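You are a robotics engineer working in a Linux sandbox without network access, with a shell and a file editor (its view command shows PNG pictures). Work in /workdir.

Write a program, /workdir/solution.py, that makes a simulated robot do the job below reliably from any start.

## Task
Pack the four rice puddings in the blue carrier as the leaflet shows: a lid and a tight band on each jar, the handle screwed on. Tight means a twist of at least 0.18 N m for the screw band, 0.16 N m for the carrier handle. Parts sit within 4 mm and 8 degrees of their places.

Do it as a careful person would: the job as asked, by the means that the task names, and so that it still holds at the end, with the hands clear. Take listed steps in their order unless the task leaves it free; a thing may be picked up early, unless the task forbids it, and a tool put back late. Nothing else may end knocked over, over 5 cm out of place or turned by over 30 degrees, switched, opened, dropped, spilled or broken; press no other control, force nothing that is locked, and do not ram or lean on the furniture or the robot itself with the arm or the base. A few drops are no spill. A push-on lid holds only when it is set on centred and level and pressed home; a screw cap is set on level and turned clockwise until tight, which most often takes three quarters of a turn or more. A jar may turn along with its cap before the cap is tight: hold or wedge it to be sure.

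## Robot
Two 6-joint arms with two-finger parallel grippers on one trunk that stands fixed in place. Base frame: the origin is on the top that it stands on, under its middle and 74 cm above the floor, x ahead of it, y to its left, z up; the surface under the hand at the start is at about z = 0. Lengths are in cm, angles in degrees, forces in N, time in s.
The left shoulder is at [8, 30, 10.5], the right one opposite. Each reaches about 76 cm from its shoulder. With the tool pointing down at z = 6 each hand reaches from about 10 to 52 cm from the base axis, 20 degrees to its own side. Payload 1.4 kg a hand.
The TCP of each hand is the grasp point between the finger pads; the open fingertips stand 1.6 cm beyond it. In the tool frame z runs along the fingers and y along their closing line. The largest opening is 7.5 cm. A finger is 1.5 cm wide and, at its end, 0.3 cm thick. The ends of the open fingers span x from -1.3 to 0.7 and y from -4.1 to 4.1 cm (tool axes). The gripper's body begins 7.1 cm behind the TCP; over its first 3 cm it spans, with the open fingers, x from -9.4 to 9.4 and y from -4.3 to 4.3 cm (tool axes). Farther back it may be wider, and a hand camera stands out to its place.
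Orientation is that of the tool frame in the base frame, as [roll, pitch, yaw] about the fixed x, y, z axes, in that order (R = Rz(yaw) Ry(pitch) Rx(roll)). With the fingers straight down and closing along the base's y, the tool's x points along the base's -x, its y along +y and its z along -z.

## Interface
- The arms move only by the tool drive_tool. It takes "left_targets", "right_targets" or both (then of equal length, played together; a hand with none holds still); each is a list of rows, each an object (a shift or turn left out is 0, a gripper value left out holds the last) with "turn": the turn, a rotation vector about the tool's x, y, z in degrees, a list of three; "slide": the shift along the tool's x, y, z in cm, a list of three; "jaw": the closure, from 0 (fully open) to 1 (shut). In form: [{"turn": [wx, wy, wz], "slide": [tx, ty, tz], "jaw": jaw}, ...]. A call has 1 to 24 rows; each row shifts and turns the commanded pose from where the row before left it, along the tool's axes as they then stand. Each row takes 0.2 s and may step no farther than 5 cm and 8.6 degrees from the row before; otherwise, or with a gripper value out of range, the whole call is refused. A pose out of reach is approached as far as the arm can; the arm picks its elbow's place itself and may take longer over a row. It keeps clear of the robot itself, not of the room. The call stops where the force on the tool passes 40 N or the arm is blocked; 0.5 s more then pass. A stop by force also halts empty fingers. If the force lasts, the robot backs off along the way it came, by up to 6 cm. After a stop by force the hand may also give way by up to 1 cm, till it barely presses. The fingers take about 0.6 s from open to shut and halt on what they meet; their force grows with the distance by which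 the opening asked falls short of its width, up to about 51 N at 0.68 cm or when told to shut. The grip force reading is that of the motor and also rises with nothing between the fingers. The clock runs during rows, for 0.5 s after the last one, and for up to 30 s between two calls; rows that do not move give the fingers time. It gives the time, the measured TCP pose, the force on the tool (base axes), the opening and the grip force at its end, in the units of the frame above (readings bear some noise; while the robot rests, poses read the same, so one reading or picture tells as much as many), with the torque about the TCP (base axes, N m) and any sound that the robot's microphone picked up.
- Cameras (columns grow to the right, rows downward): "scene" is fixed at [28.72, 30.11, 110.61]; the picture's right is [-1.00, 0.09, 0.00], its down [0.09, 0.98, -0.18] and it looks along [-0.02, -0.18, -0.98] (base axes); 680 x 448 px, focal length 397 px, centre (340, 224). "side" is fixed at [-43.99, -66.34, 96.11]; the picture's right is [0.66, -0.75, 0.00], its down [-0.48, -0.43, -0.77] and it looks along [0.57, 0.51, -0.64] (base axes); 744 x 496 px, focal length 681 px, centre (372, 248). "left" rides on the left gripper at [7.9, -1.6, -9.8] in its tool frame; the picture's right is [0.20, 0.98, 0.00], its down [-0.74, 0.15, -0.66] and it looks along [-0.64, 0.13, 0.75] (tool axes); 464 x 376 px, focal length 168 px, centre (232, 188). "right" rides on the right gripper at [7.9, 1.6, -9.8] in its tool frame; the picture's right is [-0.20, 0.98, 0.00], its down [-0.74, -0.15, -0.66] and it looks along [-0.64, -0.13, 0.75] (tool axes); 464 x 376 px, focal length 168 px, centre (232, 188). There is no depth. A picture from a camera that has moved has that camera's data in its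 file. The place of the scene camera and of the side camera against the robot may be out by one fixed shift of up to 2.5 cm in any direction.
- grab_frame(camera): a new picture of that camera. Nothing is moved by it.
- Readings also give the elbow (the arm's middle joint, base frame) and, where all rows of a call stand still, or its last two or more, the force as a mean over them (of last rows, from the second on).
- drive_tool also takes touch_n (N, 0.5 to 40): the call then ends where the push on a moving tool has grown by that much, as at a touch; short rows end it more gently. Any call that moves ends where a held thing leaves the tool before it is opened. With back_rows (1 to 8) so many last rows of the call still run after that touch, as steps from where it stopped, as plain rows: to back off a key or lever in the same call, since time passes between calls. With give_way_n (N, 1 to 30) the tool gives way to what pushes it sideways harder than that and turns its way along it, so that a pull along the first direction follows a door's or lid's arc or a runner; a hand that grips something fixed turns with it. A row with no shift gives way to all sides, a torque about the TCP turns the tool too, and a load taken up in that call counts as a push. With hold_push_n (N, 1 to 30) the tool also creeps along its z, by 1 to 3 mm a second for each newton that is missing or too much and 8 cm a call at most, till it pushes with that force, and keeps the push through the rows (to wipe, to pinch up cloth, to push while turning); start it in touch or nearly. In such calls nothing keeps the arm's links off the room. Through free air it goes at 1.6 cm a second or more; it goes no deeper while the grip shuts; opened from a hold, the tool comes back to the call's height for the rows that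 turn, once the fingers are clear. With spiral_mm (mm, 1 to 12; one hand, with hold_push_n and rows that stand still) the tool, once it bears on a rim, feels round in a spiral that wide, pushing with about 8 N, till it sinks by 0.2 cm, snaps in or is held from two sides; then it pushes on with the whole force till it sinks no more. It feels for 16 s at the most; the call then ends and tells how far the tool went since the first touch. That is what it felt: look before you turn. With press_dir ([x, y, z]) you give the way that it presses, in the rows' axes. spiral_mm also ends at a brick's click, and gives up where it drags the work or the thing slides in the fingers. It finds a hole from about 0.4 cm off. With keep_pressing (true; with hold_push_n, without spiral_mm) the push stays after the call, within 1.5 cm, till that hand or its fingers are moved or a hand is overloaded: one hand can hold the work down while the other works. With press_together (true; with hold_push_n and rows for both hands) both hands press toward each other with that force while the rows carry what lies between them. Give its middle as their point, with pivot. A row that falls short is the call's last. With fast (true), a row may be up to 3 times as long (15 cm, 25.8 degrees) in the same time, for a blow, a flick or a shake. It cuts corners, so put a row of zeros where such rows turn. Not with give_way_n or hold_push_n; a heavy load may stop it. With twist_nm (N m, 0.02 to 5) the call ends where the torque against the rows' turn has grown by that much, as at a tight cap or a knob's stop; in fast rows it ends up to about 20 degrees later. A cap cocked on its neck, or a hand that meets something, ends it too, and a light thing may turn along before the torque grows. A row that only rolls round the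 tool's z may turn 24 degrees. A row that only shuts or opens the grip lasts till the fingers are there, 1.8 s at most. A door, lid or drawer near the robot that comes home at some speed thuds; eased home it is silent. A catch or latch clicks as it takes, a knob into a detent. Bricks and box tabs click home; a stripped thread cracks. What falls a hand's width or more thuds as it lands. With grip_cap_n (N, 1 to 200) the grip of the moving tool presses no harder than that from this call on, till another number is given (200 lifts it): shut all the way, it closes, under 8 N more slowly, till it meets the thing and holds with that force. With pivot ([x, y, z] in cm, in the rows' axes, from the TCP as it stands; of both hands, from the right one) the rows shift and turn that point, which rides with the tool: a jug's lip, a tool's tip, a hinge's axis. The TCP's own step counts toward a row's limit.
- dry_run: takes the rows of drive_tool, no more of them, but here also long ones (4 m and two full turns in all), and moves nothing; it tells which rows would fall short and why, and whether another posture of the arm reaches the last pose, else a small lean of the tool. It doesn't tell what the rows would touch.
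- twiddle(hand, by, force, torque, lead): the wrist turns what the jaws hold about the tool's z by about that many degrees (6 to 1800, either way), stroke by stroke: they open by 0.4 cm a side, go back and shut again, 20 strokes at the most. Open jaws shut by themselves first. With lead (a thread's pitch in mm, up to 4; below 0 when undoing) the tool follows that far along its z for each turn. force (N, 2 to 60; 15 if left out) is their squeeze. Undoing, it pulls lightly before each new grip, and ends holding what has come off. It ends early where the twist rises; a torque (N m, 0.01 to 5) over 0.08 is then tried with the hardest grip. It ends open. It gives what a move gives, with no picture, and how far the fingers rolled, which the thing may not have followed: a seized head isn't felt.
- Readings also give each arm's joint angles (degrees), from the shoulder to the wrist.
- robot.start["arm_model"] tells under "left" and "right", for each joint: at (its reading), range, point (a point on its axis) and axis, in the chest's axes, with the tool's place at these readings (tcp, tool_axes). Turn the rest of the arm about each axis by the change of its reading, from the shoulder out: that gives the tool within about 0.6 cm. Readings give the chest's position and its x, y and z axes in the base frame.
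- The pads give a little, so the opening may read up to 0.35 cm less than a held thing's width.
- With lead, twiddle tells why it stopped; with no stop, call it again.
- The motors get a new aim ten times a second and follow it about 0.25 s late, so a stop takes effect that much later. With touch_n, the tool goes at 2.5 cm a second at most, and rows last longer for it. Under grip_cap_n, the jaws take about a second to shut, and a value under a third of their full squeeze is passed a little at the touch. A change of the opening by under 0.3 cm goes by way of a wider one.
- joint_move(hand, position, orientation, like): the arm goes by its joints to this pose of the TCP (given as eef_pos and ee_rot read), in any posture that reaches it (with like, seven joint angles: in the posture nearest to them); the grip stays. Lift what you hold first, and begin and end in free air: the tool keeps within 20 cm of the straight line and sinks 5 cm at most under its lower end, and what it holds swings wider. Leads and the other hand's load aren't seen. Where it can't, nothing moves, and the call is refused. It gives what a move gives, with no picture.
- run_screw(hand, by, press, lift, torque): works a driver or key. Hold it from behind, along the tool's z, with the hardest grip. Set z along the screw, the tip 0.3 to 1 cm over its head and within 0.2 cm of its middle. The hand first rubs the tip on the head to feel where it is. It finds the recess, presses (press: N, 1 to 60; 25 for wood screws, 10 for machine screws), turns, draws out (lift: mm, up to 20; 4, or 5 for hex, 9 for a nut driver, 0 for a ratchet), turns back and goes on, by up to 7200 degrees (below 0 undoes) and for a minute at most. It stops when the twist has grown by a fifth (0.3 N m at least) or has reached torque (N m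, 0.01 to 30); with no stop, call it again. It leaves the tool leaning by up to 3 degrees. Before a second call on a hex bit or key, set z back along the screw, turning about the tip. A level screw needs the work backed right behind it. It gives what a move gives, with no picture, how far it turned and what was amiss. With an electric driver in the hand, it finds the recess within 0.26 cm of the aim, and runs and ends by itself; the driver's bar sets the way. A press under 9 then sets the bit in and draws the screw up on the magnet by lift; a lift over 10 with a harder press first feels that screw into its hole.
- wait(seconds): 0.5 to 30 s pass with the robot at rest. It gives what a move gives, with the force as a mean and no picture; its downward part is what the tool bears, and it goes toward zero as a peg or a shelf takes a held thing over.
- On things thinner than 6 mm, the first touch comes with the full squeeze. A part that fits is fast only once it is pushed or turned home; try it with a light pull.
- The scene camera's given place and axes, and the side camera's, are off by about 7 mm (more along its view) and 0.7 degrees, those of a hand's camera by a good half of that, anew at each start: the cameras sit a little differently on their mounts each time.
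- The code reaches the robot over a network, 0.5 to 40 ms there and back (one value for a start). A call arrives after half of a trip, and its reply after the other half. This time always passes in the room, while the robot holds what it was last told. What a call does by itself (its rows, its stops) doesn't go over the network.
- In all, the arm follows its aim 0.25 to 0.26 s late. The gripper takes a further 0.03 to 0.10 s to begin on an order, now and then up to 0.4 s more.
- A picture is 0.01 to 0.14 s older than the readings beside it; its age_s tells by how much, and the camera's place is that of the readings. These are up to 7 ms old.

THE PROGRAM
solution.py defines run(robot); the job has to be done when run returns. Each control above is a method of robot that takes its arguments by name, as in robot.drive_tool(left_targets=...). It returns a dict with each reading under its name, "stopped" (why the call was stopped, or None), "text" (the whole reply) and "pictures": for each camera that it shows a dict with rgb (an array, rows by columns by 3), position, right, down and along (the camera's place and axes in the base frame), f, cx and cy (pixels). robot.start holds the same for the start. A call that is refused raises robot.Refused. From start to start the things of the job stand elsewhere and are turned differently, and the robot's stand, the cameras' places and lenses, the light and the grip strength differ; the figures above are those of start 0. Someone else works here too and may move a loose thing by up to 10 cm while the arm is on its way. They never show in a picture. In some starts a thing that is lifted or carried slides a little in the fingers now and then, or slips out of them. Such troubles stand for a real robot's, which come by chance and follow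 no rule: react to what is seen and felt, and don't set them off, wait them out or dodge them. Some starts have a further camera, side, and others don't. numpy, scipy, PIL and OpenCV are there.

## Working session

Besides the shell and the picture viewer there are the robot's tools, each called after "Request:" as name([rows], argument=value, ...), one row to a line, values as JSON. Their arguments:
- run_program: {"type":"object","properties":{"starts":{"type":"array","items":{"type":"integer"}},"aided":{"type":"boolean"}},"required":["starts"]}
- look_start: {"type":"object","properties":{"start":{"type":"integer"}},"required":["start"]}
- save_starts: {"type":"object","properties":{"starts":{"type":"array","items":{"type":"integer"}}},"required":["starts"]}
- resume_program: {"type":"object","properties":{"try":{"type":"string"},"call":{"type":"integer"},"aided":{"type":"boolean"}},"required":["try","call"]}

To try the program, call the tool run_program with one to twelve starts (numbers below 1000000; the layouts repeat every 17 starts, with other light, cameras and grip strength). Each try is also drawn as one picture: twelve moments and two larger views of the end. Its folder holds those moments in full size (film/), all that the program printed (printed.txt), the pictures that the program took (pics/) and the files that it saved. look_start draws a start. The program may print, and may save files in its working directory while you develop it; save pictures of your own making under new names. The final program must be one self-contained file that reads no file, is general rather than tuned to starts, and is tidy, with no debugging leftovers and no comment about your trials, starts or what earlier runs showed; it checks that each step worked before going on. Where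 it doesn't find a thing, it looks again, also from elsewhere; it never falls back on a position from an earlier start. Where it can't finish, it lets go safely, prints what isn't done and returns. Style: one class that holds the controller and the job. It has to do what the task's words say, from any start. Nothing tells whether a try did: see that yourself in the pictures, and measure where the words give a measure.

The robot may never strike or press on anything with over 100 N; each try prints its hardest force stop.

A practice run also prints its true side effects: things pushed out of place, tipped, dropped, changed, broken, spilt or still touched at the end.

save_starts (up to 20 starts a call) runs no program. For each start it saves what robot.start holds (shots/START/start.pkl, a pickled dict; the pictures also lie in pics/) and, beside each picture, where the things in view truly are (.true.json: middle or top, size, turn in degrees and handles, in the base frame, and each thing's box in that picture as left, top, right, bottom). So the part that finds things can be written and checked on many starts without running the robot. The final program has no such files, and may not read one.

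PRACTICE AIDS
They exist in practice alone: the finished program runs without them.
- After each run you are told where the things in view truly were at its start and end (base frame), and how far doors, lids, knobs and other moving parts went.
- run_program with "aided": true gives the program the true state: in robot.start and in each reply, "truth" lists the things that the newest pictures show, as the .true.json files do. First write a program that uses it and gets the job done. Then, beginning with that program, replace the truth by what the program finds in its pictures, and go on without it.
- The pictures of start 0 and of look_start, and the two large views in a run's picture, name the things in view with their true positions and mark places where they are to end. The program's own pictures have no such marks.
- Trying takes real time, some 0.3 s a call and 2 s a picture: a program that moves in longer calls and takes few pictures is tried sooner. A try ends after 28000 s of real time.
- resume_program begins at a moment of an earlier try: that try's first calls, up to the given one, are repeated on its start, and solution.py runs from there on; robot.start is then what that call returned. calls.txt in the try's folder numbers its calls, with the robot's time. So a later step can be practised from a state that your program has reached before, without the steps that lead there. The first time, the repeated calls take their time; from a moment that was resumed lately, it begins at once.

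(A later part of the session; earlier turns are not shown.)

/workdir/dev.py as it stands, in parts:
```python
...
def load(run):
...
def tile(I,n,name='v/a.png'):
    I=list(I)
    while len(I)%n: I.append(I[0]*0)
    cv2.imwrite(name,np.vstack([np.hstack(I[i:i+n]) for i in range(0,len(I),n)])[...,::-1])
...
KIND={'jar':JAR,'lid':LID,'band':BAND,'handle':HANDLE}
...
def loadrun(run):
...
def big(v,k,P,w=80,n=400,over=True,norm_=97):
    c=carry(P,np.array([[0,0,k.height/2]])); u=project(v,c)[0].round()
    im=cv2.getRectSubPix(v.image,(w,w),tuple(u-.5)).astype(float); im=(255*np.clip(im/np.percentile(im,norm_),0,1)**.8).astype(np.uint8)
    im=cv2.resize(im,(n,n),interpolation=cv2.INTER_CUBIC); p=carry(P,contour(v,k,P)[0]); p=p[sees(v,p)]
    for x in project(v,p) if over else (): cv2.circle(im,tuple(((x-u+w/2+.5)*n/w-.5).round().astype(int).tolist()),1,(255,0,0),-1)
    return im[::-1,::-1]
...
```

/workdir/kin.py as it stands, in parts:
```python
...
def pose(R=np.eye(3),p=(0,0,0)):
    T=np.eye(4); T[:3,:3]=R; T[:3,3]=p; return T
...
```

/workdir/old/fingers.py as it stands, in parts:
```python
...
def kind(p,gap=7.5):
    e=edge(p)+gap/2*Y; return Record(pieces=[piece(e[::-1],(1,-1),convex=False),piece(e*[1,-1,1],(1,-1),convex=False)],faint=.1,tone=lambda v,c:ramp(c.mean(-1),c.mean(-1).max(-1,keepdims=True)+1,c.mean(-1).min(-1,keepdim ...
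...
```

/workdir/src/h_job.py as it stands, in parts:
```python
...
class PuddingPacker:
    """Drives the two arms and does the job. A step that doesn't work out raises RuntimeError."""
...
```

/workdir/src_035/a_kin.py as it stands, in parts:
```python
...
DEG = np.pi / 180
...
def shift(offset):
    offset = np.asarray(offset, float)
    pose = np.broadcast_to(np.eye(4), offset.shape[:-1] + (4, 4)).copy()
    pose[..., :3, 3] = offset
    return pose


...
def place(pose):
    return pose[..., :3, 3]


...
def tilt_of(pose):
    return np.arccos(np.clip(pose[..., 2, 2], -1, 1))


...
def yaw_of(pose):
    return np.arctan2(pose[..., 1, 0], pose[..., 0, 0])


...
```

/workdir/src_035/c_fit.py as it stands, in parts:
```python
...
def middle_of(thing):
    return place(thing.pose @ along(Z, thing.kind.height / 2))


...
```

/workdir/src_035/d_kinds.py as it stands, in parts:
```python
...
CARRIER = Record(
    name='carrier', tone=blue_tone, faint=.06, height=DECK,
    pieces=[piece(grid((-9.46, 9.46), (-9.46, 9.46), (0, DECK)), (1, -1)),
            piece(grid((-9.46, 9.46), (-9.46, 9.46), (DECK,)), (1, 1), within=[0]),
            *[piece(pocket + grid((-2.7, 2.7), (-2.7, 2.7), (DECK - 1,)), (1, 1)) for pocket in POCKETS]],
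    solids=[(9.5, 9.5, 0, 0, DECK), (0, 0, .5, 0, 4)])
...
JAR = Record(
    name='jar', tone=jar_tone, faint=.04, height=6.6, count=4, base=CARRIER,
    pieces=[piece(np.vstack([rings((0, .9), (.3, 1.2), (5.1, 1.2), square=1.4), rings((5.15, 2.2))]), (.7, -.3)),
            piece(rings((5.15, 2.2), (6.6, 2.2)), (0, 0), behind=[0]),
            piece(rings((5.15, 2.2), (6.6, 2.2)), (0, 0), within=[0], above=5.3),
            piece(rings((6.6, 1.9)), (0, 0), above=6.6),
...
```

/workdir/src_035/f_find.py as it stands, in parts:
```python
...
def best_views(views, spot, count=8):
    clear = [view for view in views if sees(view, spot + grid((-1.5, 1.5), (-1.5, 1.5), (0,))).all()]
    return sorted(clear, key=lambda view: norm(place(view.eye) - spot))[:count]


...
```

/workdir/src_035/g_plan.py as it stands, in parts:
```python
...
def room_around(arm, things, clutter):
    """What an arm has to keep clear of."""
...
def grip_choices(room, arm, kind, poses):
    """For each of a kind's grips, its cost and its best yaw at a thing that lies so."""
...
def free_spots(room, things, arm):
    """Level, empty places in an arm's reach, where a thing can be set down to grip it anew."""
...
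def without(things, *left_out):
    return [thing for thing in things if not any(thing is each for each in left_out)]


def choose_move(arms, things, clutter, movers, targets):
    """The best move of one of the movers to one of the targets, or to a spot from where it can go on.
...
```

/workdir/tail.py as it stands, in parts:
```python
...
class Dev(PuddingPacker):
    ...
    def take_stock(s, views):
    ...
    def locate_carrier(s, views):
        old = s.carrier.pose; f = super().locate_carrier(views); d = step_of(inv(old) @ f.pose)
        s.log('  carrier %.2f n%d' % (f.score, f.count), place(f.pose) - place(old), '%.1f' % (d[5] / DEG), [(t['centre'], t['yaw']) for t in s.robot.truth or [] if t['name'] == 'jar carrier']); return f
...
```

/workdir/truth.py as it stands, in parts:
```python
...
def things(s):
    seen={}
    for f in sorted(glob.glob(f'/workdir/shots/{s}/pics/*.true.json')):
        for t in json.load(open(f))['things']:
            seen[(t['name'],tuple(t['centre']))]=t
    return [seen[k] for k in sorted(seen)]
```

```bash
cd /workdir && sed -n 300,570p src/h_job.py
```

```text
        self.park(arm.other)
        hover = hover_over(arm, planned, thing.pose, kind.rise)
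        if not self.travel(arm, hover, grip.opening, [motor_joints(arm, planned)]):
            arm.failures.append(planned)
            self.park(arm)
            return
        fit = fit_loose(self.sights([self.look(arm)], thing), thing.pose, self.things)
        if fit.share < .3:
            fit.pose = thing.pose
        elif fit.score < .5:
            raise RuntimeError(f'the {kind.name} is not where it was')
        tool, thing.pose = fit.pose @ inv(thing.pose) @ planned, fit.pose
        if not alike(tool, planned):
            return
        if not self.can_swing(arm, [motor_joints(arm, tool)]):
            arm.failures.append(tool)
            return
        self.handled.add(kind.name)
        self.take_hold(arm, thing, grip, tool)
        held = shift(place(inv(arm.tool) @ tool) * [1, 0, 1]) @ inv(grip.pose)
        arm.hold = Record(thing=thing, grip=grip, first=held, pose=held, origin=thing.pose)
        if thing.seat is not None:
            thing.riders = without(stacked_at(self.things, thing.pose), thing)
            self.things, thing.seat = without(self.things, *thing.riders), None
            self.glide(arm, along(Z, 2) @ arm.tool, pace=.15, trust=0)
        self.withdraw(arm, 3, thing.pose)

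    def measure_hold(self, view, hold):
        fit = fit_hold(view, hold, self.seated())
        hold.pose, hold.thing.pose = inv(view.tool) @ fit.pose, fit.pose
        return fit

    def approach(self, arm, goal, height):
        """Brings what the hand holds over its goal and measures both. Gives the tool pose that sets it there."""
        hold, kind = arm.hold, arm.hold.thing.kind
        turns = along(Z, kind.travel * (goal.seat is not None)) @ about(Z, kind.yaws)
        for _ in range(4):
            room = self.room(arm, hold.thing, *stacked_at(self.things, goal.pose))
            costs = tool_costs(room, arm, goal.pose @ turns @ inv(hold.pose), hold.grip.opening, 2 * Z)
            planned = goal.pose @ turns[costs.argmin()] @ inv(hold.pose)
            if np.isinf(costs.min()) or not self.travel(arm, raised(arm, planned, height * Z)):
                break
            view = self.look(arm)
            self.measure_hold(view, hold)
            if goal.seat is not None:
                self.locate_carrier([view])
                goal.pose = self.seat_pose(kind, goal.seat)
            tool = goal.pose @ turns[costs.argmin()] @ inv(hold.pose)
            if alike(tool, planned):
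                return tool
        raise RuntimeError(f'there is no way to set the {kind.name} down as it is held')

    def lower(self, arm, tool, foot, entry, allowance):
        """Lowers the tool to its pose step by step, easing what it holds past an edge with a light push.

        Tells whether it got there, or higher by no more than the allowance.
        """
        for height in (entry + .9, entry + .4):
            goal = along(Z, height) @ tool
            if self.glide(arm, goal, pace=.1, touch_n=25) or arm.tool[2, 3] > goal[2, 3] + .8:
                return False
        for _ in range(2):
            miss = place(arm.tool) - place(tool)
            if norm(miss[:2]) > .12:
                self.glide(arm, along(Z, min(miss[2], entry + .6)) @ tool, pace=.1)
        for height in [h for h in (entry - .7, entry - 1.3) if h > .3] + [-.45]:
            goal, enough = along(Z, height) @ tool, tool[2, 3] + max(height + .45, allowance)
            trouble = self.glide(arm, goal, pace=.08, trust=0)
            if not trouble and arm.tool[2, 3] > enough:
                phase = np.linspace(0, 6 * np.pi, 400)
                size = np.minimum(np.minimum(phase, phase[::-1]) / 4, 1)
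                stir = shift(foot + .25 * np.c_[size * np.cos(phase), size * np.sin(phase), 0 * size])
                trouble = self.follow(arm, stir @ about(Z, 2 * DEG * size * np.sin(.7 * phase)) @ shift(-foot) @ goal,
                                      pace=.045, trust=0)
            if trouble or arm.tool[2, 3] > enough:
                return False
        return True

    def put(self, arm, goal):
        """Carries a thing to a seat or to a spot, sets it down, starts its thread and lets go of it."""
        hold, thing, kind = arm.hold, arm.hold.thing, arm.hold.thing.kind
        entry, allowance = (.7, .7) if goal.seat is None else (kind.entry, .4 * kind.entry)
        height, nudge = entry + min(1.2 + kind.height / 4, 2.8), np.zeros(3)
        for _ in range(5):
            tool = shift(nudge) @ self.approach(arm, goal, height)
            before = hold.pose
            down = self.lower(arm, tool, place(goal.pose), entry, allowance)
            if kind is not JAR or not down:
                self.measure_hold(self.look(arm), hold)
            if down and alike(before, hold.pose):
                break
            if not alike(before, hold.pose):
                nudge = 0 * nudge
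            elif nudge.any():
                nudge = about(Z, 120 * DEG)[:3, :3] @ nudge
            else:
                nudge = .27 * unit((place(tool) - place(arm.tool)) * [1, 1, 0])
            self.glide(arm, along(Z, 2) @ arm.tool, pace=.2, trust=.6)
        else:
            raise RuntimeError(f'the {kind.name} does not go into its place')
        if goal.seat is not None:
            self.seat(thing, goal.seat, kind.travel)
            for rider in thing.riders:
                self.seat(rider, goal.seat, 0)
            self.things += thing.riders
        thing.pose = goal.rest if goal.seat is None else shift(-nudge) @ tool @ before
        thing.stray, arm.hold = False, None
        if goal.seat is not None and kind.pitch:
            self.stroke(arm, thing, inv(before), hold.grip.opening)
        self.set_jaws(arm, hold.grip.opening, kind.squeeze)
        self.withdraw(arm, kind.rise)

    def set_aside(self, arm):
        """Puts down what the hand holds at the handiest free spot, or back where it lay."""
        hold, kind, room = arm.hold, arm.hold.thing.kind, self.room(arm, arm.hold.thing)
        goals = [Record(seat=None, pose=hold.origin, rest=hold.origin, cost=8)]
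        goals += [Record(seat=None, pose=pose, rest=rest, cost=cost) for spot in free_spots(room, self.things, arm)
                  for rest, poses, costs in set_downs(arm, kind, spot) for pose, cost in zip(poses, costs)]
        tools = np.array([goal.pose @ about(Z, kind.yaws) @ inv(hold.pose) for goal in goals])
        costs = tool_costs(room, arm, tools, hold.grip.opening, 2 * Z).min(1)
        costs += [goal.cost + .1 * norm(place(goal.pose) - place(arm.tool)) + self.dice.random() for goal in goals]
        self.put(arm, goals[costs.argmin()])

    def make_way(self, stuck):
        """A move that takes a neighbour away from a thing that can't be gripped; for a stray, even a packed jar."""
        neighbours = without(self.loose(), stuck) + self.seated(JAR) * stuck.stray
        gaps = [norm(middle_of(thing) - middle_of(stuck)) for thing in neighbours]
        moves = (choose_move(self.arms, self.things, self.clutter, [neighbours[i]], {})
                 for i in np.argsort(gaps) if gaps[i] < 12)
        return next(filter(None, moves), None)

    def bring(self, kind):
        """Moves one loose thing to a free seat, or a step nearer. What has strayed onto the carrier goes first."""
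        movers = [thing for thing in self.loose() if thing.kind is kind]
        movers = [thing for thing in movers if thing.stray] or movers
        targets = {seat: self.seat_pose(kind, seat) for seat in self.open_seats(kind)}
        if not movers:
            raise RuntimeError(f'no loose {kind.name} is seen')
        move = choose_move(self.arms, self.things, self.clutter, movers, targets) or self.make_way(movers[0])
        if not move:
            raise RuntimeError(f'no {kind.name} can be gripped where it lies')
        self.pick(move)
        if move.arm.hold:
            self.put(move.arm, move.goal)
            if move.goal.seat is not None and not self.check_seat([self.look(move.arm)], move.thing):
                raise RuntimeError(f'the {kind.name} does not sit right')

    def stroke(self, arm, thing, holding, opening):
        """Turns a gripped thing clockwise as far as the arm can. Gives what stopped it, and the angle."""
        kind, axis = thing.kind, shift(place(thing.pose))
        start = yaw_of(arm.tool @ inv(holding))
        turns = np.arange(0, 190, .5) * DEG
        sink = kind.pitch * turns / (2 * np.pi) + .25 * ramp(turns, 0, 10 * DEG)
        tools = axis @ along(Z, -sink) @ about(Z, start - turns) @ holding
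        room, joints = self.room(arm, *stacked_at(self.things, axis)), motor_joints(arm, tools[10::10])
        able = (joint_room(joints) > DEG) & (joints[:, 2] > min(STRETCHED, arm.joints[2]) - 4 * DEG)
        able &= crowding(room, arm, joints, opening, 1)[0] > .1
        trouble = self.follow(arm, tools[:10 * np.r_[able, False].argmin() + 1], pace=.8, trust=0, twist_nm=TIGHT)
        turned = (start - yaw_of(arm.tool @ inv(holding)) + 1) % (2 * np.pi) - 1
        self.seat(thing, thing.seat, thing.height - kind.pitch * turned / (2 * np.pi))
        return trouble, turned

    def reach_for_turning(self, thing):
        """Brings the hand that has the longest stroke over a seated thing. Gives its arm, grip and first yaw."""
        kind, axis, options = thing.kind, shift(place(thing.pose)), []
        for arm in self.arms:
            room, at_hand = self.room(arm, *stacked_at(self.things, axis)), norm(place(arm.tool) - place(axis)) < 20
            for grip in (grip for grip in kind.grips if grip.final):
                yaws = longest_stroke(room, arm, axis, grip.pose, grip.opening)
                if len(yaws) > 4:
                    options.append((min(len(yaws), 32) - 3 * grip.cost + 3 * at_hand, arm, grip, yaws[0]))
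        for _, arm, grip, start in sorted(options, key=lambda option: -option[0]):
            self.park(arm.other)
            if self.travel(arm, hover_over(arm, axis @ about(Z, start) @ grip.pose, axis, kind.rise), grip.opening):
                return arm, grip, start
        raise RuntimeError(f'there is no room to turn the {kind.name}')

    def screw(self, thing):
        """Turns a seated thing, stroke by stroke, till the twist stops it twice at the same angle."""
        kind, (arm, grip, start) = thing.kind, self.reach_for_turning(thing)
        self.locate_carrier([self.look(arm)])
        stops, lowest = 0, thing.height - kind.pitch - 2 * kind.travel
        while True:
            self.take_hold(arm, thing, grip, shift(place(thing.pose)) @ about(Z, start) @ grip.pose)
            trouble, turned = self.stroke(arm, thing, grip.pose, grip.opening)
            stops = 0 if not trouble else stops + 1 if turned < 20 * DEG else 1
            self.set_jaws(arm, grip.opening, kind.squeeze)
            if stops == 2 or thing.height < lowest:
                break
            back = about(Z, np.linspace(start - turned, start, 400))
            self.follow(arm, shift(place(thing.pose)) @ back @ grip.pose, trust=.4)
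        self.withdraw(arm, kind.rise)
        view = self.look(arm)
        self.locate_carrier([view])
        thing.done = stops == 2 and thing.height < .3 * kind.travel
        if not (self.check_seat([view], thing) and thing.done):
            raise RuntimeError(f'the {kind.name} does not sit right')

    # ---- the whole job

    def open_seats(self, kind):
        """The seats that are ready for a thing of this kind and have no finished one."""
        ready = range(kind.count) if kind.base is CARRIER else [thing.seat for thing in self.seated(kind.base)]
        return set(ready) - {thing.seat for thing in self.seated(kind) if thing.done}

    def unfinished(self):
        return [thing.kind for thing in self.loose() if thing.stray] + [kind for kind in PARTS if self.open_seats(kind)]

    def advance(self, kind):
        slack = [thing for thing in self.seated(kind) if not thing.done]
        if slack:
            self.screw(slack[0])
        else:
            self.bring(kind)

    def let_go(self, arm):
        """Lowers what the hand holds till it touches, and opens."""
        hold = arm.hold
        lowest = carry(arm.tool @ hold.pose, corners_of(hold.thing.kind))[:, 2].min()
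        arm.hold = None
        self.glide(arm, along(Z, -lowest) @ arm.tool, pace=.1, touch_n=7)
        self.set_jaws(arm, hold.grip.opening)

    def clear_hands(self):
        for arm in self.arms:
            if arm.hold:
                try:
                    self.set_aside(arm)
                except self.setbacks as setback:
                    print(f'Letting go: {setback}.')
            if arm.hold:
                self.let_go(arm)
            if abs(arm.joints - arm.parked).max() > 5 * DEG:
                self.withdraw(arm, 4)
                self.park(arm)

    def run(self):
        """Works through the kinds in the leaflet's order. Each step costs its kind some patience, a setback more."""
        patience, unsure = {kind.name: PATIENCE for kind in PARTS}, True
        while due := [kind for kind in self.unfinished() if patience[kind.name] > 0]:
            try:
                if self.clutter is None:
                    self.prepare()
                elif unsure:
                    self.clear_hands()
                    self.survey()
                else:
                    self.advance(due[0])
                unsure = False
            except self.setbacks as setback:
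                print(f'Looking again: {setback}.')
                unsure = True
            patience[due[0].name] -= SETBACK if unsure else 1
        try:
            self.clear_hands()
        except self.setbacks as setback:
            print(f'Not done: the hands are not clear, as {setback}.')
        for kind in PARTS:
            count = sum(thing.done for thing in self.seated(kind))
            if count < kind.count:
                print(f'Not done: {kind.count - count} of {kind.count} {kind.name}s.')


def run(robot):
    PuddingPacker(robot).run()
```

```bash
cd /workdir && cat src/d_kinds.py; cat dev.py; cat t82.py; cat runs/036_start102/log.txt; ls runs/036_start102
```

```text
# --------------------------------------------------------------------------------------- things

def piece(corners, sides, behind=(), within=(), above=-np.inf, below=np.inf):
    """The hull of some corners as a piece of a thing.

    Its sides say how surely the thing's colour is (+) or isn't (-) inside and outside its outline.
    The outline counts only where it is not behind, and is within, the pieces with these numbers,
    and for an eye above and below these heights.
    """
    return Record(corners=corners, sides=sides, behind=behind, within=within, above=above, below=below)


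def rings(*levels, square=0.0):
    """Corners on circles given as (height, radius), or on squares with corners of that radius."""
    angles = (np.arange(32) + .5) * np.pi / 16
    circle = np.c_[np.cos(angles), np.sin(angles), 0 * angles]
    return np.vstack([radius * circle + square * np.sign(circle) + height * Z for height, radius in levels])


def ramp(value, low, high):
    return np.clip((value - low) / (high - low), 0, 1)


def blue_tone(red, blue):
    return ramp(blue - red, .08, .25) * ramp(blue, .02, .1)


def cream_tone(red, blue):
    return ramp(blue, -.07, -.12) * ramp(blue, -.33, -.25) * ramp(red, -.03, .02) * ramp(red, .23, .17)


def jar_tone(red, blue):
    """Cream as it looks in the shade, too."""
    return ramp(blue, -.05, -.1) * ramp(blue, -.45, -.33) * ramp(red, -.03, .02) * ramp(red, .26, .19)


def mint_tone(red, blue):
    return ramp(red, -.04, -.12) * ramp(blue, .13, .07)


def brown_tone(red, blue):
    return ramp(red + .8 * blue, 0, .1) * ramp(red, .15, .28) * ramp(red + 2.5 * blue, .05, -.15)


def grey_tone(red, blue):
    return ramp(blue, -.3, -.2) * ramp(red, -.11, -.04) * ramp(red, .23, .15)


def board_tone(red, blue):
    return ramp(red, .06, .1) * ramp(red, .29, .22) * ramp(blue, -.15, -.22)


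def grip(height, lean, width, cost=0.0, pad=(.25, 0, 1.6), yaw=0, final=True):
    """A way to hold a thing: this point of the pads lies on its axis, and the tool leans from that axis.

    A grip that isn't final serves only to move or turn the thing over, not to seat it.
    """
    return Record(pose=along(Z, height) @ about(Z, yaw * DEG) @ about(Y, (180 - lean) * DEG) @ shift(np.negative(pad)),
                  lean=lean, width=width, opening=min(width + (2.2 if height > 1 else 1.75), 7.45),
                  cost=cost + min(((lean - 20) / 20) ** 2, 2), final=final)


def tip_grips(height, width):
    """Ways to hold a flat thing with the very tips of the fingers. Those that lean far serve in awkward places."""
    return [grip(height + abs(lean) / 130, lean, width, pad=(.25 if lean >= 0 else -.35, 0, 1.6), final=0 <= lean < 40)
            for lean in (-45, -28, -15, 0, 10, 18, 26, 34, 43, 55)]


# What is known of each kind of thing:
#   tone, faint     its colour, and the contrast at which its edges begin to count
#   pieces          its shape for the eye
#   solids          its shape for the hand: half length, half width, corner radius, bottom, top
#   grips, yaws     how it can be held
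#   slack           how loosely its pose in the fingers is known
#   squeeze, rise   the jaws' force on it, and the length of the fingers' way out
#   tumbles, rolls  the tilts and turns at which it may lie after a fall; it can be laid down at the first tilt
#   footing         the edge on which it rocks, and the tilt from which it surely rights itself
#   base, seats     what it goes on, and where in the carrier
#   entry           the height at which it meets a seat
#   caught          how far aside, how high and how tilted it lies when it has caught on a seat's edge
#   pitch, travel   of its thread
DECK = 2.7
POCKETS = grid((-4.6, 4.6), (-4.6, 4.6), (1,))
ANY_YAW, QUARTERS = np.arange(0, 360, 15) * DEG, np.arange(0, 360, 90) * DEG
CARRIER = Record(
    name='carrier', tone=blue_tone, faint=.06, height=DECK,
    pieces=[piece(grid((-9.46, 9.46), (-9.46, 9.46), (0, DECK)), (1, -1)),
            piece(grid((-9.46, 9.46), (-9.46, 9.46), (DECK,)), (1, 1), within=[0]),
            *[piece(pocket + grid((-2.7, 2.7), (-2.7, 2.7), (DECK - 1,)), (1, 1)) for pocket in POCKETS]],
    solids=[(9.5, 9.5, 0, 0, DECK), (0, 0, .5, 0, 4)])
BOARD = Record(
    name='board', tone=board_tone, faint=.04, height=1.0, count=2,
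    pieces=[piece(grid((-14, 14), (-13, 13), (1,)), (.7, -.3))],
    solids=[(14, 13, 0, -1, .8)])
JAR = Record(
    name='jar', tone=jar_tone, faint=.04, height=6.6, count=4, base=CARRIER,
    pieces=[piece(np.vstack([rings((0, .9), (.3, 1.2), (5.1, 1.2), square=1.4), rings((5.15, 2.2))]), (.7, -.3)),
            piece(rings((5.15, 2.2), (6.6, 2.2)), (0, 0), behind=[0]),
            piece(rings((5.15, 2.2), (6.6, 2.2)), (0, 0), within=[0], above=5.3),
            piece(rings((6.6, 1.9)), (0, 0), above=6.6),
            piece(rings((5.3, 1.78)), (0, 0), within=[3], above=6.6),
            piece(rings((5.1, 1.2), square=1.4), (0, 0), behind=[1], within=[0], above=5.1)],
    solids=[(1.4, 1.4, 1.2, 0, 5.1), (0, 0, 2.2, 4, 6.6)],
    grips=[grip(2.3 + abs(lean) / 100, lean, 5.2) for lean in (-50, -45, -40, -30, -20, -10, 0, 10, 20, 28, 36, 45, 55)]
    + [grip(3.4, lean, 5.2, 1, (-.1, 0, .8)) for lean in (-105, -90, -75, -65, -55, 55, 65, 75, 90, 105)]
    + [grip(3.2, lean, 6.3, 3, (-.1, 0, .8), yaw=45) for lean in (-105, -90, -75, -65, -55, 45, 55, 65, 75, 90, 105)],
    yaws=QUARTERS, slack=(.4, .1, .4, 1.5, 4, 4), squeeze=45, rise=5.5,
    tumbles=(90, 55, 25), rolls=(0, 45), footing=(2.3, 26),
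    seats=POCKETS, entry=1.7, caught=(.8, 1, 23), pitch=0, travel=0)
LID = Record(
    name='lid', tone=mint_tone, faint=.05, height=2.2, count=4, base=JAR,
    pieces=[piece(rings((.75, 2.25), (.92, 2.25), (1, 2.15)), (.8, -.8), behind=[1], above=.8),
            piece(rings((1, .69), (2.1, .64), (2.2, .52)), (.8, 0), above=.8),
            piece(rings((0, 1.5), (.25, 1.75), (.6, 1.8)), (.8, -.7), below=.8),
            piece(rings((.6, 2.2), (.92, 2.25)), (0, -.8), behind=[2], below=.8)],
    solids=[(0, 0, 2.25, 0, 1), (0, 0, .65, 0, 2.2)],
    grips=tip_grips(1.25, 1.3)
    + [grip(.78, lean, 4.5, 2, (0, 0, 1.1), final=False) for lean in (-140, -112, -97, 97, 120, 145, 170)],
    yaws=ANY_YAW, slack=(1, .1, 1, 1.5, 8, 4), squeeze=20, rise=3.5,
    tumbles=(143, 110, 65, 30, 0), rolls=(0,), footing=(1.5, 75),
    seats=POCKETS + 6 * Z, entry=.6, caught=(0, .4, 11), pitch=0, travel=0)
BAND = Record(
    name='band', tone=grey_tone, faint=.08, height=1.6, count=4, base=LID,
    pieces=[piece(rings((0, 2.69), (1.45, 2.62), (1.6, 2.55)), (.3, -.2)),
            piece(rings((1.6, 2.55)), (.7, 0), within=[0], above=1.6),
            piece(rings((1.6, 1.62)), (0, .7), above=1.6),
            piece(rings((0, 2.3)), (0, .5), below=0),
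            piece(rings((1.45, 1.62)), (0, .5), within=[3], below=0)],
    solids=[(0, 0, 2.65, 0, 1.6)],
    grips=tip_grips(.35, 5.25)
    + [grip(.8, lean, 5.25, 2, (pad, 0, 1.35), final=False)
       for lean, pad in ((-136, .25), (-90, 0), (90, 0), (148.5, -.25))],
    yaws=ANY_YAW, slack=(.4, .1, .4, 8, 4, 4), squeeze=30, rise=4.0,
    tumbles=(90, 180, 140, 35, 0), rolls=(0,), footing=(2.65, 55),
    seats=POCKETS + 5.7 * Z, entry=.9, caught=(0, .35, 10), pitch=.33, travel=.42)
HANDLE = Record(
    name='handle', tone=brown_tone, faint=.08, height=12.2, count=1, base=CARRIER,
    pieces=[piece(rings((0, 1.38), (1.6, 1.38), (2.05, .95)), (.7, -.4), behind=[1, 2]),
            piece(rings((2.05, .95), (8.9, .95)), (.7, -.4), behind=[0, 2]),
            piece(rings((8.9, .95), (10.1, 1.78), (11.45, 1.78), (12.2, 1.05)), (.7, -.4), behind=[1]),
            piece(rings((1.6, 1.38)), (.5, .5), behind=[1, 2], within=[0], above=1.6)],
    solids=[(0, 0, 1.4, 0, 2), (0, 0, 1, 0, 10), (0, 0, 1.8, 9.4, 12.2)],
    grips=[grip(10.85, lean, 3.6, pad=(-.4, 0, .2)) for lean in (5, 15, 24, 32, 40)]
    + [grip(10.85, lean, 3.6, pad=(-.3, 0, .6), final=lean < 50) for lean in (48, 56, 64, 72, 80, 90)]
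    + [grip(height, lean, 2.0, pad=(-.1, 0, .85), final=False)
       for height, lean in ((7.3, -105), (7.3, -90), (7.3, -75), (7.3, -65), (6.5, 73),
                            (4.4, 73), (4.4, 85), (4.4, 100), (6.5, 110), (6.5, 130))],
    yaws=ANY_YAW, slack=(.4, .1, .4, 1.5, 4, 4), squeeze=40, rise=4.0,
    tumbles=(89, 115, 70, 45, 20), rolls=(0,), footing=(1.35, 4),
    seats=DECK * Z[None], entry=.8, caught=(0, .35, 10), pitch=.15, travel=.5)
PARTS = JAR, LID, BAND, HANDLE


def is_part(thing):
    return any(thing.kind is kind for kind in PARTS)


def corners_of(kind):
    return np.vstack([each.corners for each in kind.pieces])


def shown_kind(thing):
    """A thing's kind, less what a pocket hides of it."""
    if thing.seat is None:
        return thing.kind
    floor = [-np.inf, -np.inf, DECK - thing.kind.seats[0, 2]]
    pieces = [Record(**{**vars(each), 'corners': np.maximum(each.corners, floor)}) for each in thing.kind.pieces]
    return Record(**{**vars(thing.kind), 'pieces': pieces})
import glob,pickle,sys,time,os
os.environ['OMP_NUM_THREADS']='1'; os.environ['OPENBLAS_NUM_THREADS']='1'
for f in sorted(glob.glob('/workdir/src/*.py')): exec(compile(open(f).read(),f,'exec'))
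np.set_printoptions(precision=2,suppress=True,linewidth=220)
def load(run):
    V=[Record(**v) for v in pickle.load(open(f'runs/{run}/views.pkl','rb'))]
    A={h:Record(name=h,base=shift([6,30*s,10.5]),errors=USUAL_ERRORS.copy()) for h,s in(('left',1),('right',-1))}
    seen={}
    for v in V:
        v.arm=A[v.arm]; v.m=v.arm.mount=inv(v.tool)@v.eye; aim_view(v); v.open=open_pixels(v)
        for t in v.truth or []: seen[(t['name'],tuple(np.round(t['centre'])))]=t
    for a in A.values():
        a.white=white_of([v for v in V if v.arm is a]); a.mount=pose_of(np.mean([step_of(v.m) for v in V if v.arm is a],0))
    return list(A.values()),V,[seen[k] for k in sorted(seen)]
def draw(view,kind,pose,im,k=1,col=(0,255,0),o=(0,0)):
    p=carry(pose,contour(view,kind,pose)[0]); p=p[sees(view,p)]
    for u in project(view,p): cv2.circle(im,tuple(((u-o+.5)*k-.5).round().astype(int).tolist()),0,col,-1)
def tile(I,n,name='v/a.png'):
    I=list(I)
    while len(I)%n: I.append(I[0]*0)
    cv2.imwrite(name,np.vstack([np.hstack(I[i:i+n]) for i in range(0,len(I),n)])[...,::-1])
def loadcal(run):
    A,V,T=load(run); E,C=pickle.load(open(f'runs/{run}/cal.pkl','rb'))
    for a,e in zip(A,E): a.errors=e
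    for v in V: aim_view(v)
    tc=[t for t in T if t['name']=='jar carrier'][0]; dy=((yaw_of(C)/DEG-tc['yaw']+45)%90-45)*DEG
    G=shift(place(C))@about(Z,dy)@shift([-tc['centre'][0],-tc['centre'][1],0])
    for t in T: t['c']=carry(G,np.array([t['centre']]))[0]; t['k']=t['name'].split()[-1]; t['y']=t.get('yaw',0)*DEG+dy
    return A,V,T,C
KIND={'jar':JAR,'lid':LID,'band':BAND,'handle':HANDLE}
def crop(v,kind,P,n=150,w=None,over=True):
    c=carry(P,np.array([[0,0,kind.height/2]])); u=project(v,c)[0]; w=w or int(np.abs(project(v,carry(P,np.vstack([p.corners for p in kind.pieces])))-u).max()*2.5)
    o=u-(w-1)/2; im=cv2.resize(cv2.getRectSubPix(v.image,(w,w),tuple(u)),(n,n),interpolation=cv2.INTER_CUBIC)
    if over: draw(v,kind,P,im,n/w,(0,0,255),o)
    return im
def truthfit(V,t,n=8):
    kind=KIND[t['k']]; W=sorted([v for v in V if sees(v,t['c']+grid((-2,2),(-2,2),(0,))).all()],key=lambda v:norm(place(v.eye)-t['c']))[:n]; S=[sight_of(v,kind) for v in W]
    G=[shift(t['c'])@spin(t['tilt']*DEG*np.array([np.cos(a),np.sin(a),0]))@about(Z,t['y'])@along(Z,-kind.height/2) for a in (t['y']+np.arange(6)*np.pi/3 if 3<t['tilt']<60 else [t['y']])]
    return max([fit_pose(S,g,(1,1,1,10,10,10),(3,2,1.2,1,1)) for g in G],key=lambda f:f.score),W
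KIND['board']=BOARD
def loadthings(run,C): return [Record(kind=KIND[k],pose=p) for k,p in pickle.load(open(f'runs/{run}/things.pkl','rb'))]+[Record(kind=CARRIER,pose=C)]
KIND['carrier']=CARRIER
def loadrun(run):
    A={h:Record(name=h,base=shift([6,30*s,10.5]),mirror=np.array([s,1,1,1,s,s]),failures=[],**c) for (h,s),c in zip((('left',1),('right',-1)),pickle.load(open(f'runs/{run}/cal.pkl','rb')))}
    for a,b in((A['left'],A['right']),(A['right'],A['left'])): a.other=b; a.joints=a.parked=PARKED*a.mirror
    V=[]; f=open(f'runs/{run}/views.pkl','rb')
    while True:
        try: v=Record(**pickle.load(f))
        except EOFError: break
        v.arm=A[v.arm]; aim_view(v); v.open=open_pixels(v); v.things=[Record(kind=KIND[k],pose=p,seat=s) for k,p,s in v.things]; V.append(v)
    return list(A.values()),V
def byn(V,n): return [v for v in V if v.n==n][0]
def big(v,k,P,w=80,n=400,over=True,norm_=97):
    c=carry(P,np.array([[0,0,k.height/2]])); u=project(v,c)[0].round()
    im=cv2.getRectSubPix(v.image,(w,w),tuple(u-.5)).astype(float); im=(255*np.clip(im/np.percentile(im,norm_),0,1)**.8).astype(np.uint8)
    im=cv2.resize(im,(n,n),interpolation=cv2.INTER_CUBIC); p=carry(P,contour(v,k,P)[0]); p=p[sees(v,p)]
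    for x in project(v,p) if over else (): cv2.circle(im,tuple(((x-u+w/2+.5)*n/w-.5).round().astype(int).tolist()),1,(255,0,0),-1)
    return im[::-1,::-1]
NAMES = {'jar': 'pudding jar', 'lid': 'pudding jar lid', 'band': 'screw band', 'handle': 'carrier handle', 'carrier': 'jar carrier'}
def tframe(V):
    v=[v for v in V if v.by=='pick'][0]; C=v.things[0].pose; tc=[t for w in V for t in w.truth if t['name']=='jar carrier'][0]
    return C,shift(place(C))@about(Z,((yaw_of(C)/DEG-tc['yaw']+45)%90-45)*DEG)@shift([-tc['centre'][0],-tc['centre'][1],0])
def tnear(v,G,name,p):
    L=[t for t in v.truth if t['name']==NAMES[name]]
    if not L: return np.full(3,np.nan),None
    t=min(L,key=lambda t:norm(carry(G,np.array([t['centre']]))[0]-p)); return carry(G,np.array([t['centre']]))[0],t
def loadfall(name):
    d=pickle.load(open(f'/workdir/fall/{name}.pkl','rb'))
    A={c['name']:Record(base=shift([6,30*s,10.5]),mirror=np.array([s,1,1,1,s,s]),failures=[],hold=None,**c) for s,c in zip((1,-1),d['arms'])}
    for a,b in((A['left'],A['right']),(A['right'],A['left'])): a.other=b; a.joints=a.parked=PARKED*a.mirror
    V=[Record(**dict(v,arm=A[v['arm']])) for v in d['views']]
    for v in V: aim_view(v); v.open=open_pixels(v)
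    job=PuddingPacker.__new__(PuddingPacker); job.arms=list(A.values()); job.things=[Record(kind=KIND[k],pose=p,seat=s,done=True,score=1,stray=False,riders=[]) for k,p,s in d['things']]; job.carrier=job.things[0]; job.dice=np.random.default_rng(0)
    order=['jar','lid','band','handle']; job.handled=set(order[:order.index(d['kind'])+1])
    return job,V,d['truth'],KIND[d['kind']]
FALLS=sorted(os.path.basename(f)[:-4] for f in glob.glob('/workdir/fall/*.pkl'))
def picview(run,name,arm,gap,play=np.zeros(6)):
    import json
    p=json.load(open(f'runs/{run}/pics/{name}.json')); im=cv2.imread(f'runs/{run}/pics/{name}.png')[...,::-1]
    eye=shift(p['position'])@spin(Rotation.from_matrix(np.transpose([p[k] for k in('right','down','along')])).as_rotvec())
    v=Record(arm=arm,image=np.ascontiguousarray(im),focal=p['f'],centre=np.array([p['cx'],p['cy']])-.5,joints=solve_joints(inv(arm.base)@eye@inv(arm.mount)),play=play,gap=gap,name=name)
    aim_view(v); v.open=open_pixels(v); return v
def loadlids():
    L=[]
    for d in pickle.load(open('/workdir/lids.pkl','rb')):
        v=Record(**d,arm=Record(white=d['white'])); v.open=open_pixels(v); g=[g for g in KIND[v.kind].grips if g.lean==v.lean][0]
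        v.hold=Record(thing=Record(kind=KIND[v.kind]),grip=g,first=inv(g.pose),pose=inv(g.pose)); v.others=[Record(kind=KIND[k],pose=p,seat=0) for k,p in v.others]; L.append(v)
    return L
from dev import *
A,V=loadrun('028_start60'); a,b=A
for q,g in (([-79.6,39.5,-13.9,34.7,10.9,-13],7),([-79.7,39.8,-13.7,35.1,10.7,-13],5.8),([-73,43,-19,43,-23,41],7)):
    c,r=arm_balls(a,np.array(q)*DEG,g); r=r+.7*(r>1)
    for top in (-5.5,-4.5,-3.5):
        d=solid_gap(carry(inv(b.base),c),(3.6,10,0,-11,top))-r; print(g,top,d.min().round(2),d.argmin(),c[d.argmin()])
print(b.errors[BASE])
 242 #82 STOCK bo(34,-16 t0 0.82) bo(31,44 t0 0.73) ha(34,-32 t86 0.71) ja(19,51 t0 0.74) ja(36,28 t100 0.70) ja(42,38 t0 0.67) li(46,10 t0 0.88) li(19,-6 t28 0.85) li(44,-11 t0 0.84) li(42,-24 t0 0.81) ba(33,-6 t0 0.84) ba(14,-20 t0 0.83) ba(28,-23 t0 0.80) ba(52,-14 t0 0.74) cpu 35 [np.int64(15), np.int64(16)]
cal.pkl
calls.pkl
calls.txt
clutter.npy
film
film.png
log.txt
pics
printed.txt
solution.py
views.pkl
```

```bash
cd /workdir && cat > t83.py <<'E'
from dev import *
A,V=loadrun('036_start102')
job=PuddingPacker.__new__(PuddingPacker); job.arms=A; job.dice=np.random.default_rng(0); job.handled={'jar'}
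for a in A: a.hold=None
job.carrier=Record(kind=CARRIER,pose=V[-1].things[0].pose,seat=None); job.things=[job.carrier]
job.locate_carrier(best_views(V,middle_of(job.carrier)))
job.take_stock(V)
for t in job.things: print(t.kind.name,place(t.pose),middle_of(t),round(tilt_of(t.pose)/DEG),round(yaw_of(t.pose)/DEG),t.seat,getattr(t,'stray',None))
pickle.dump(([(t.kind.name,t.pose,t.seat,getattr(t,'stray',False)) for t in job.things],job.clutter),open('s102.pkl','wb'))
j=[t for t in job.things if t.kind is JAR and tilt_of(t.pose)>1][0]
print(j.pose)
W=best_views(V,middle_of(j))
tile([big(v,JAR,j.pose,w=160,n=400) for v in W[:6]],3)
E
python t83.py
```

```text
carrier [28.3  12.14  0.  ] [28.3  12.14  1.35] 0 25 None None
board [ 33.58 -15.76  -0.06] [ 33.58 -15.76   0.44] 0 0 None False
board [31.15 43.55 -0.03] [31.15 43.55  0.47] 0 158 None False
handle [ 34.27 -31.89   1.76] [ 34.35 -37.98   2.14] 86 108 None False
jar [19.37 51.31  1.02] [19.37 51.31  4.32] 0 45 None False
jar [36.28 27.86  3.51] [37.02 24.71  2.88] 101 64 None True
jar [42.28 37.74  0.96] [42.28 37.74  4.26] 0 46 None False
jar [34.4  9.9  1. ] [34.4  9.9  4.3] 0 25 2 True
lid [45.99  9.78  0.03] [45.99  9.78  1.13] 0 0 None False
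lid [19.08 -5.84  0.83] [18.56 -5.84  1.8 ] 28 -1 None False
lid [ 44.   -10.6    0.99] [ 44.   -10.6    2.09] 0 -3 None False
lid [ 41.94 -23.6    1.  ] [ 41.94 -23.6    2.1 ] 0 -1 None False
band [33.26 -5.76  0.98] [33.26 -5.76  1.78] 0 -6 None False
band [ 14.19 -19.9   -0.01] [ 14.19 -19.9    0.79] 0 1 None False
band [ 27.58 -23.11   0.98] [ 27.58 -23.11   1.78] 0 -6 None False
band [ 51.98 -13.57  -0.01] [ 51.98 -13.57   0.79] 0 -9 None False
[[ 0.11  0.97  0.22 36.28]
 [ 0.22  0.2  -0.96 27.86]
 [-0.97  0.15 -0.19  3.51]
 [ 0.    0.    0.    1.  ]]
```

View /workdir/v/a.png

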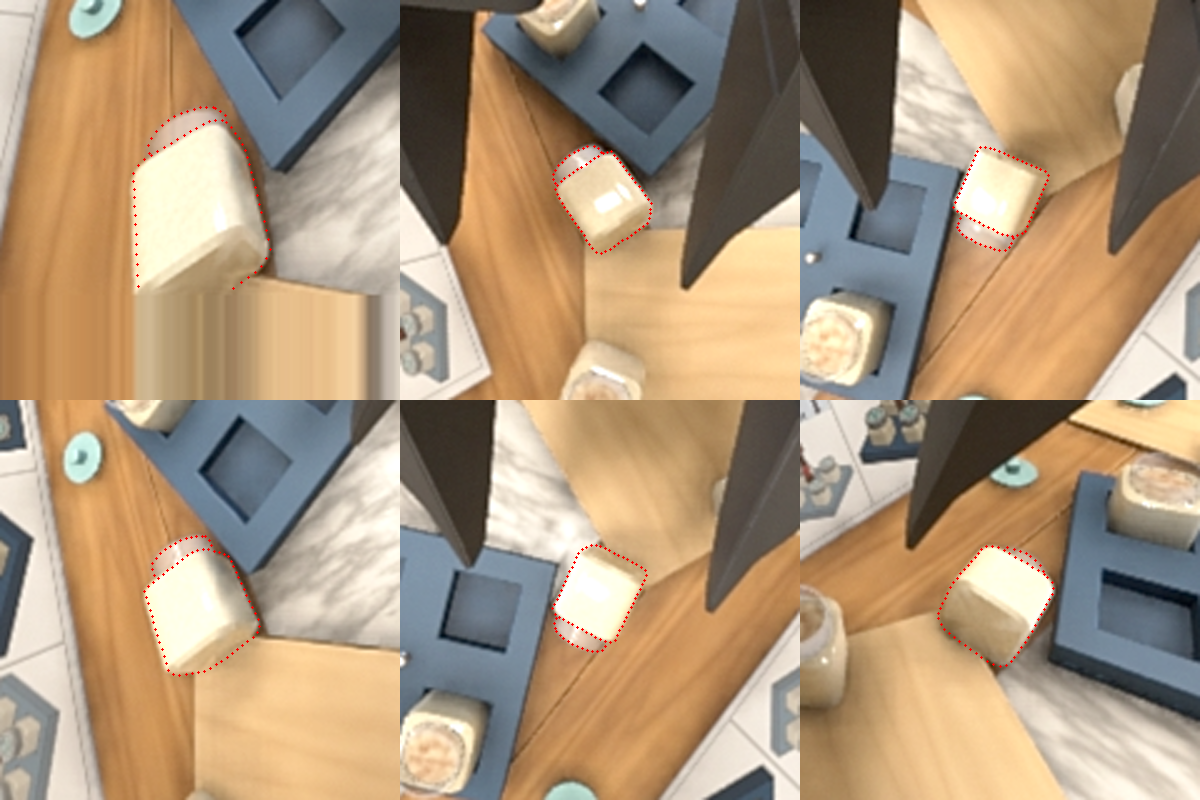

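```bash
cd /workdir && cat > t84.py <<'E'
from dev import *
A,V=loadrun('036_start102')
T,clutter=pickle.load(open('s102.pkl','rb'))
things=[Record(kind=KIND[k],pose=p,seat=s,stray=st,done=True,riders=[]) for k,p,s,st in T]
j=[t for t in things if t.kind is JAR and tilt_of(t.pose)>1][0]
print([g.lean for g in JAR.grips])
for a in A:
    room=room_around(a,without(things,j),clutter)
    c,y=grip_choices(room,a,JAR,j.pose); print(a.name,[(g.lean,g.width,round(x,1)) for g,x in zip(JAR.grips,c) if np.isfinite(x)])
    print(' spots',free_spots(room_around(a,things,clutter),things,a))
targets={s:things[0].pose@shift(JAR.seats[s]) for s in (0,1,3)}
m=choose_move(A,things,clutter,[j],targets); print(m and vars(m))
E
python t84.py
```

```text
[-50, -45, -40, -30, -20, -10, 0, 10, 20, 28, 36, 45, 55, -105, -90, -75, -65, -55, 55, 65, 75, 90, 105, -105, -90, -75, -65, -55, 45, 55, 65, 75, 90, 105]
left []
 spots [array([22., 27.,  0.]), array([22., 39.,  1.]), array([ 25., -15.,   1.]), array([25., 45.,  1.]), array([ 31., -15.,   1.]), array([31., 42.,  1.]), array([34., 36.,  1.]), array([37., 45.,  1.]), array([46.,  3.,  0.]), array([46., 18.,  0.]), array([46., 24.,  0.])]
right []
 spots [array([ 16., -45.,   0.]), array([ 19., -39.,   0.]), array([ 25., -15.,   1.]), array([ 31., -15.,   1.]), array([ 37., -15.,   1.]), array([46.,  3.,  0.])]
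None
```

```bash
cd /workdir && cat t73.py; cat fake.py | head -80; nproc; grep -n "FINGER_BALLS\|def hand_balls" -A3 src/a_kin.py | head -50
```

```text
import sys,glob,os,pickle,time
os.environ['OMP_NUM_THREADS']='1'; os.environ['OPENBLAS_NUM_THREADS']='1'
for f in sorted(glob.glob(f'/workdir/{sys.argv[1]}/*.py')): exec(compile(open(f).read(),f,'exec'))
np.set_printoptions(precision=1,suppress=True,linewidth=220)
KIND={k.name:k for k in (*PARTS,BOARD,CARRIER)}
S=pickle.load(open('scenes.pkl','rb')); U=list({s['run'].split('start')[1]:s for s in S}.values())
def sdf(p,l,w,b,t):
    x,y,z=np.moveaxis(p,-1,0); d=np.stack([abs(x)-l,abs(y)-w,np.maximum(b-z,z-t)],-1)
    return norm(d.clip(0),axis=-1)+d.max(-1).clip(None,0)
def oracle(arm,q,gap):
    F=link_frames(q*arm.mirror*[-1,1,1,1,-1,-1]); b=hand_balls(gap).copy(); b[-4:]=[(2,.5,-12,1),(5,1,-12,1),(8,2,-10.6,1.8),(9.4,2,-13.5,2)]; c=carry(F[:,6],b[:,:3])
    return (np.array([sdf(c,3.1,7.8,-20,-5.5),sdf(carry(inv(F[:,0]),c),3.7,2.7,-5,4.5),sdf(carry(inv(F[:,1]),c),2.8,1.5,-2.9,26)])-b[:,3]).min()
def scene(layout,c):
    s=[s for s in S if s['layout']==layout][-1]; H=c['G']@inv(s['G'])
    A=[Record(name=h,base=shift([6,30*k,10.5]),mirror=np.array([k,1,1,1,k,k]),failures=[],**e) for (h,k),e in zip((('left',1),('right',-1)),c['cal'])]
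    for a,b in(A,A[::-1]): a.other=b; a.joints=a.parked=PARKED*a.mirror
    T=[Record(kind=KIND[k],pose=H@p,seat=None,stray=False) for k,p,_ in s['things']]
    return A,T,s['clutter']
def trial(layout,kind,c,limit,say=False):
    A,T,cl=scene(layout,c); th=min([t for t in T if t.kind is kind],key=lambda t:min(norm((place(t.pose)-place(a.base))[:2]) for a in A))
    free=0
    for k in PARTS[:[p.name for p in PARTS].index(kind.name)+1]:
        for i,t in enumerate([t for t in T if t.kind is k and t is not th]): t.seat=k.count-1-i; t.pose=T[0].pose@shift(k.seats[t.seat])
    for n in range(1,26):
        m=choose_move(A,T,cl,[th],{0:T[0].pose@shift(kind.seats[0])})
        if not m: return 'X'
        a=m.arm; pl=th.pose@about(Z,m.yaw)@m.grip.pose; h=hover_over(a,pl,th.pose,kind.rise); best=-9
        for p in find_paths(room_around(a,T,cl),a,h,m.grip.opening)[:6] if h is not None else []:
            P=[a.joints,*p,motor_joints(a,pl)]; best=max(best,oracle(a,np.vstack([np.linspace(x,y,8) for x,y in zip(P,P[1:])]),m.grip.opening))
        if say: print(n,a.name,m.grip.lean,'cost %.1f'%m.cost,m.goal.seat,motor_joints(a,pl)/DEG,'best %.2f end %.2f'%(best,oracle(a,motor_joints(a,pl)[None],m.grip.opening)),h is not None and '%.2f'%oracle(a,h[None],m.grip.opening))
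        if best>limit: return '%d%s'%(n,'r'*(m.goal.seat is None))
        a.failures.append(pl)
    return 'F'
if __name__=='__main__':
    limit=float(sys.argv[2])
    for case in sys.argv[3:]:
        l,k=case.split(':'); t=time.time(); print(case,*[trial(int(l),KIND[k],c,limit) for c in U[::int(os.environ.get('K',1))]],'%.0fs'%(time.time()-t),flush=True)
import pickle,sys,numpy as np
import solution as S
from solution import *
class Fake:
    class Refused(Exception): pass
    def __init__(s,k):
        s.start=pickle.load(open(f'shots/{k}/start.pkl','rb')); s.r=dict(s.start); import truth,kin; s.truth=truth.things(k)
        s.T={h:kin.read_pose(s.r,h) for h in('left','right')}; s.M={h:inv(s.T[h])@kin.cam_pose(s.start['pictures'][h]) for h in s.T}
    def drive_tool(s,**k):
        for h in s.T:
            for row in k.get(h+'_targets',[]): s.T[h]=s.T[h]@pose_of(np.r_[row['slide'],np.radians(row['turn'])])
            s.r[h+'_eef_pos']=place(s.T[h]); s.r[h+'_ee_rot']=Rotation.from_matrix(s.T[h][:3,:3]).as_euler('xyz',degrees=True)
        s.r['stopped']=None; return s.r
    def grab_frame(s,camera):
        E=s.T[camera]@s.M[camera]; return {'truth':s.truth,'pictures':{camera:dict(s.start['pictures'][camera],position=E[:3,3],right=E[:3,0],down=E[:3,1],along=E[:3,2])}}
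for k in range(17): S.P(Fake(k)).run(); print()
2
167:FINGER_BALLS = np.array([(x, r, z, r) for z, r, xs in [
168-    (1.42, .18, (-.62, 0, .52)), (.7, .25, (-1.3, -.4, .45)), (-.2, .35, (-2, -.8, .35)),
169-    (-1.5, .55, (-2.8, -1.3, .15)), (-3, .85, (-3.8, -2, -.15)), (-5.2, 1.75, (-7.2, -4.1, -1))] for x in xs])
170-PALM_BALLS = np.array([(x, y, -7.9, 1.4) for x in (-8, -5.3, -2.7, 0) for y in (-3, 0, 3)]
--
179:def hand_balls(gap, camera=EITHER_CAMERA):
180:    sides = np.repeat([.5, -.5, 0], [len(FINGER_BALLS), len(FINGER_BALLS), len(PALM_BALLS) + len(camera)])
181:    shut = np.vstack([FINGER_BALLS, FINGER_BALLS * [1, -1, 1, 1], PALM_BALLS, camera])
182-    return shut + np.multiply.outer(gap, np.outer(sides, [0, 1, 0, 0]))
183-
184-
```

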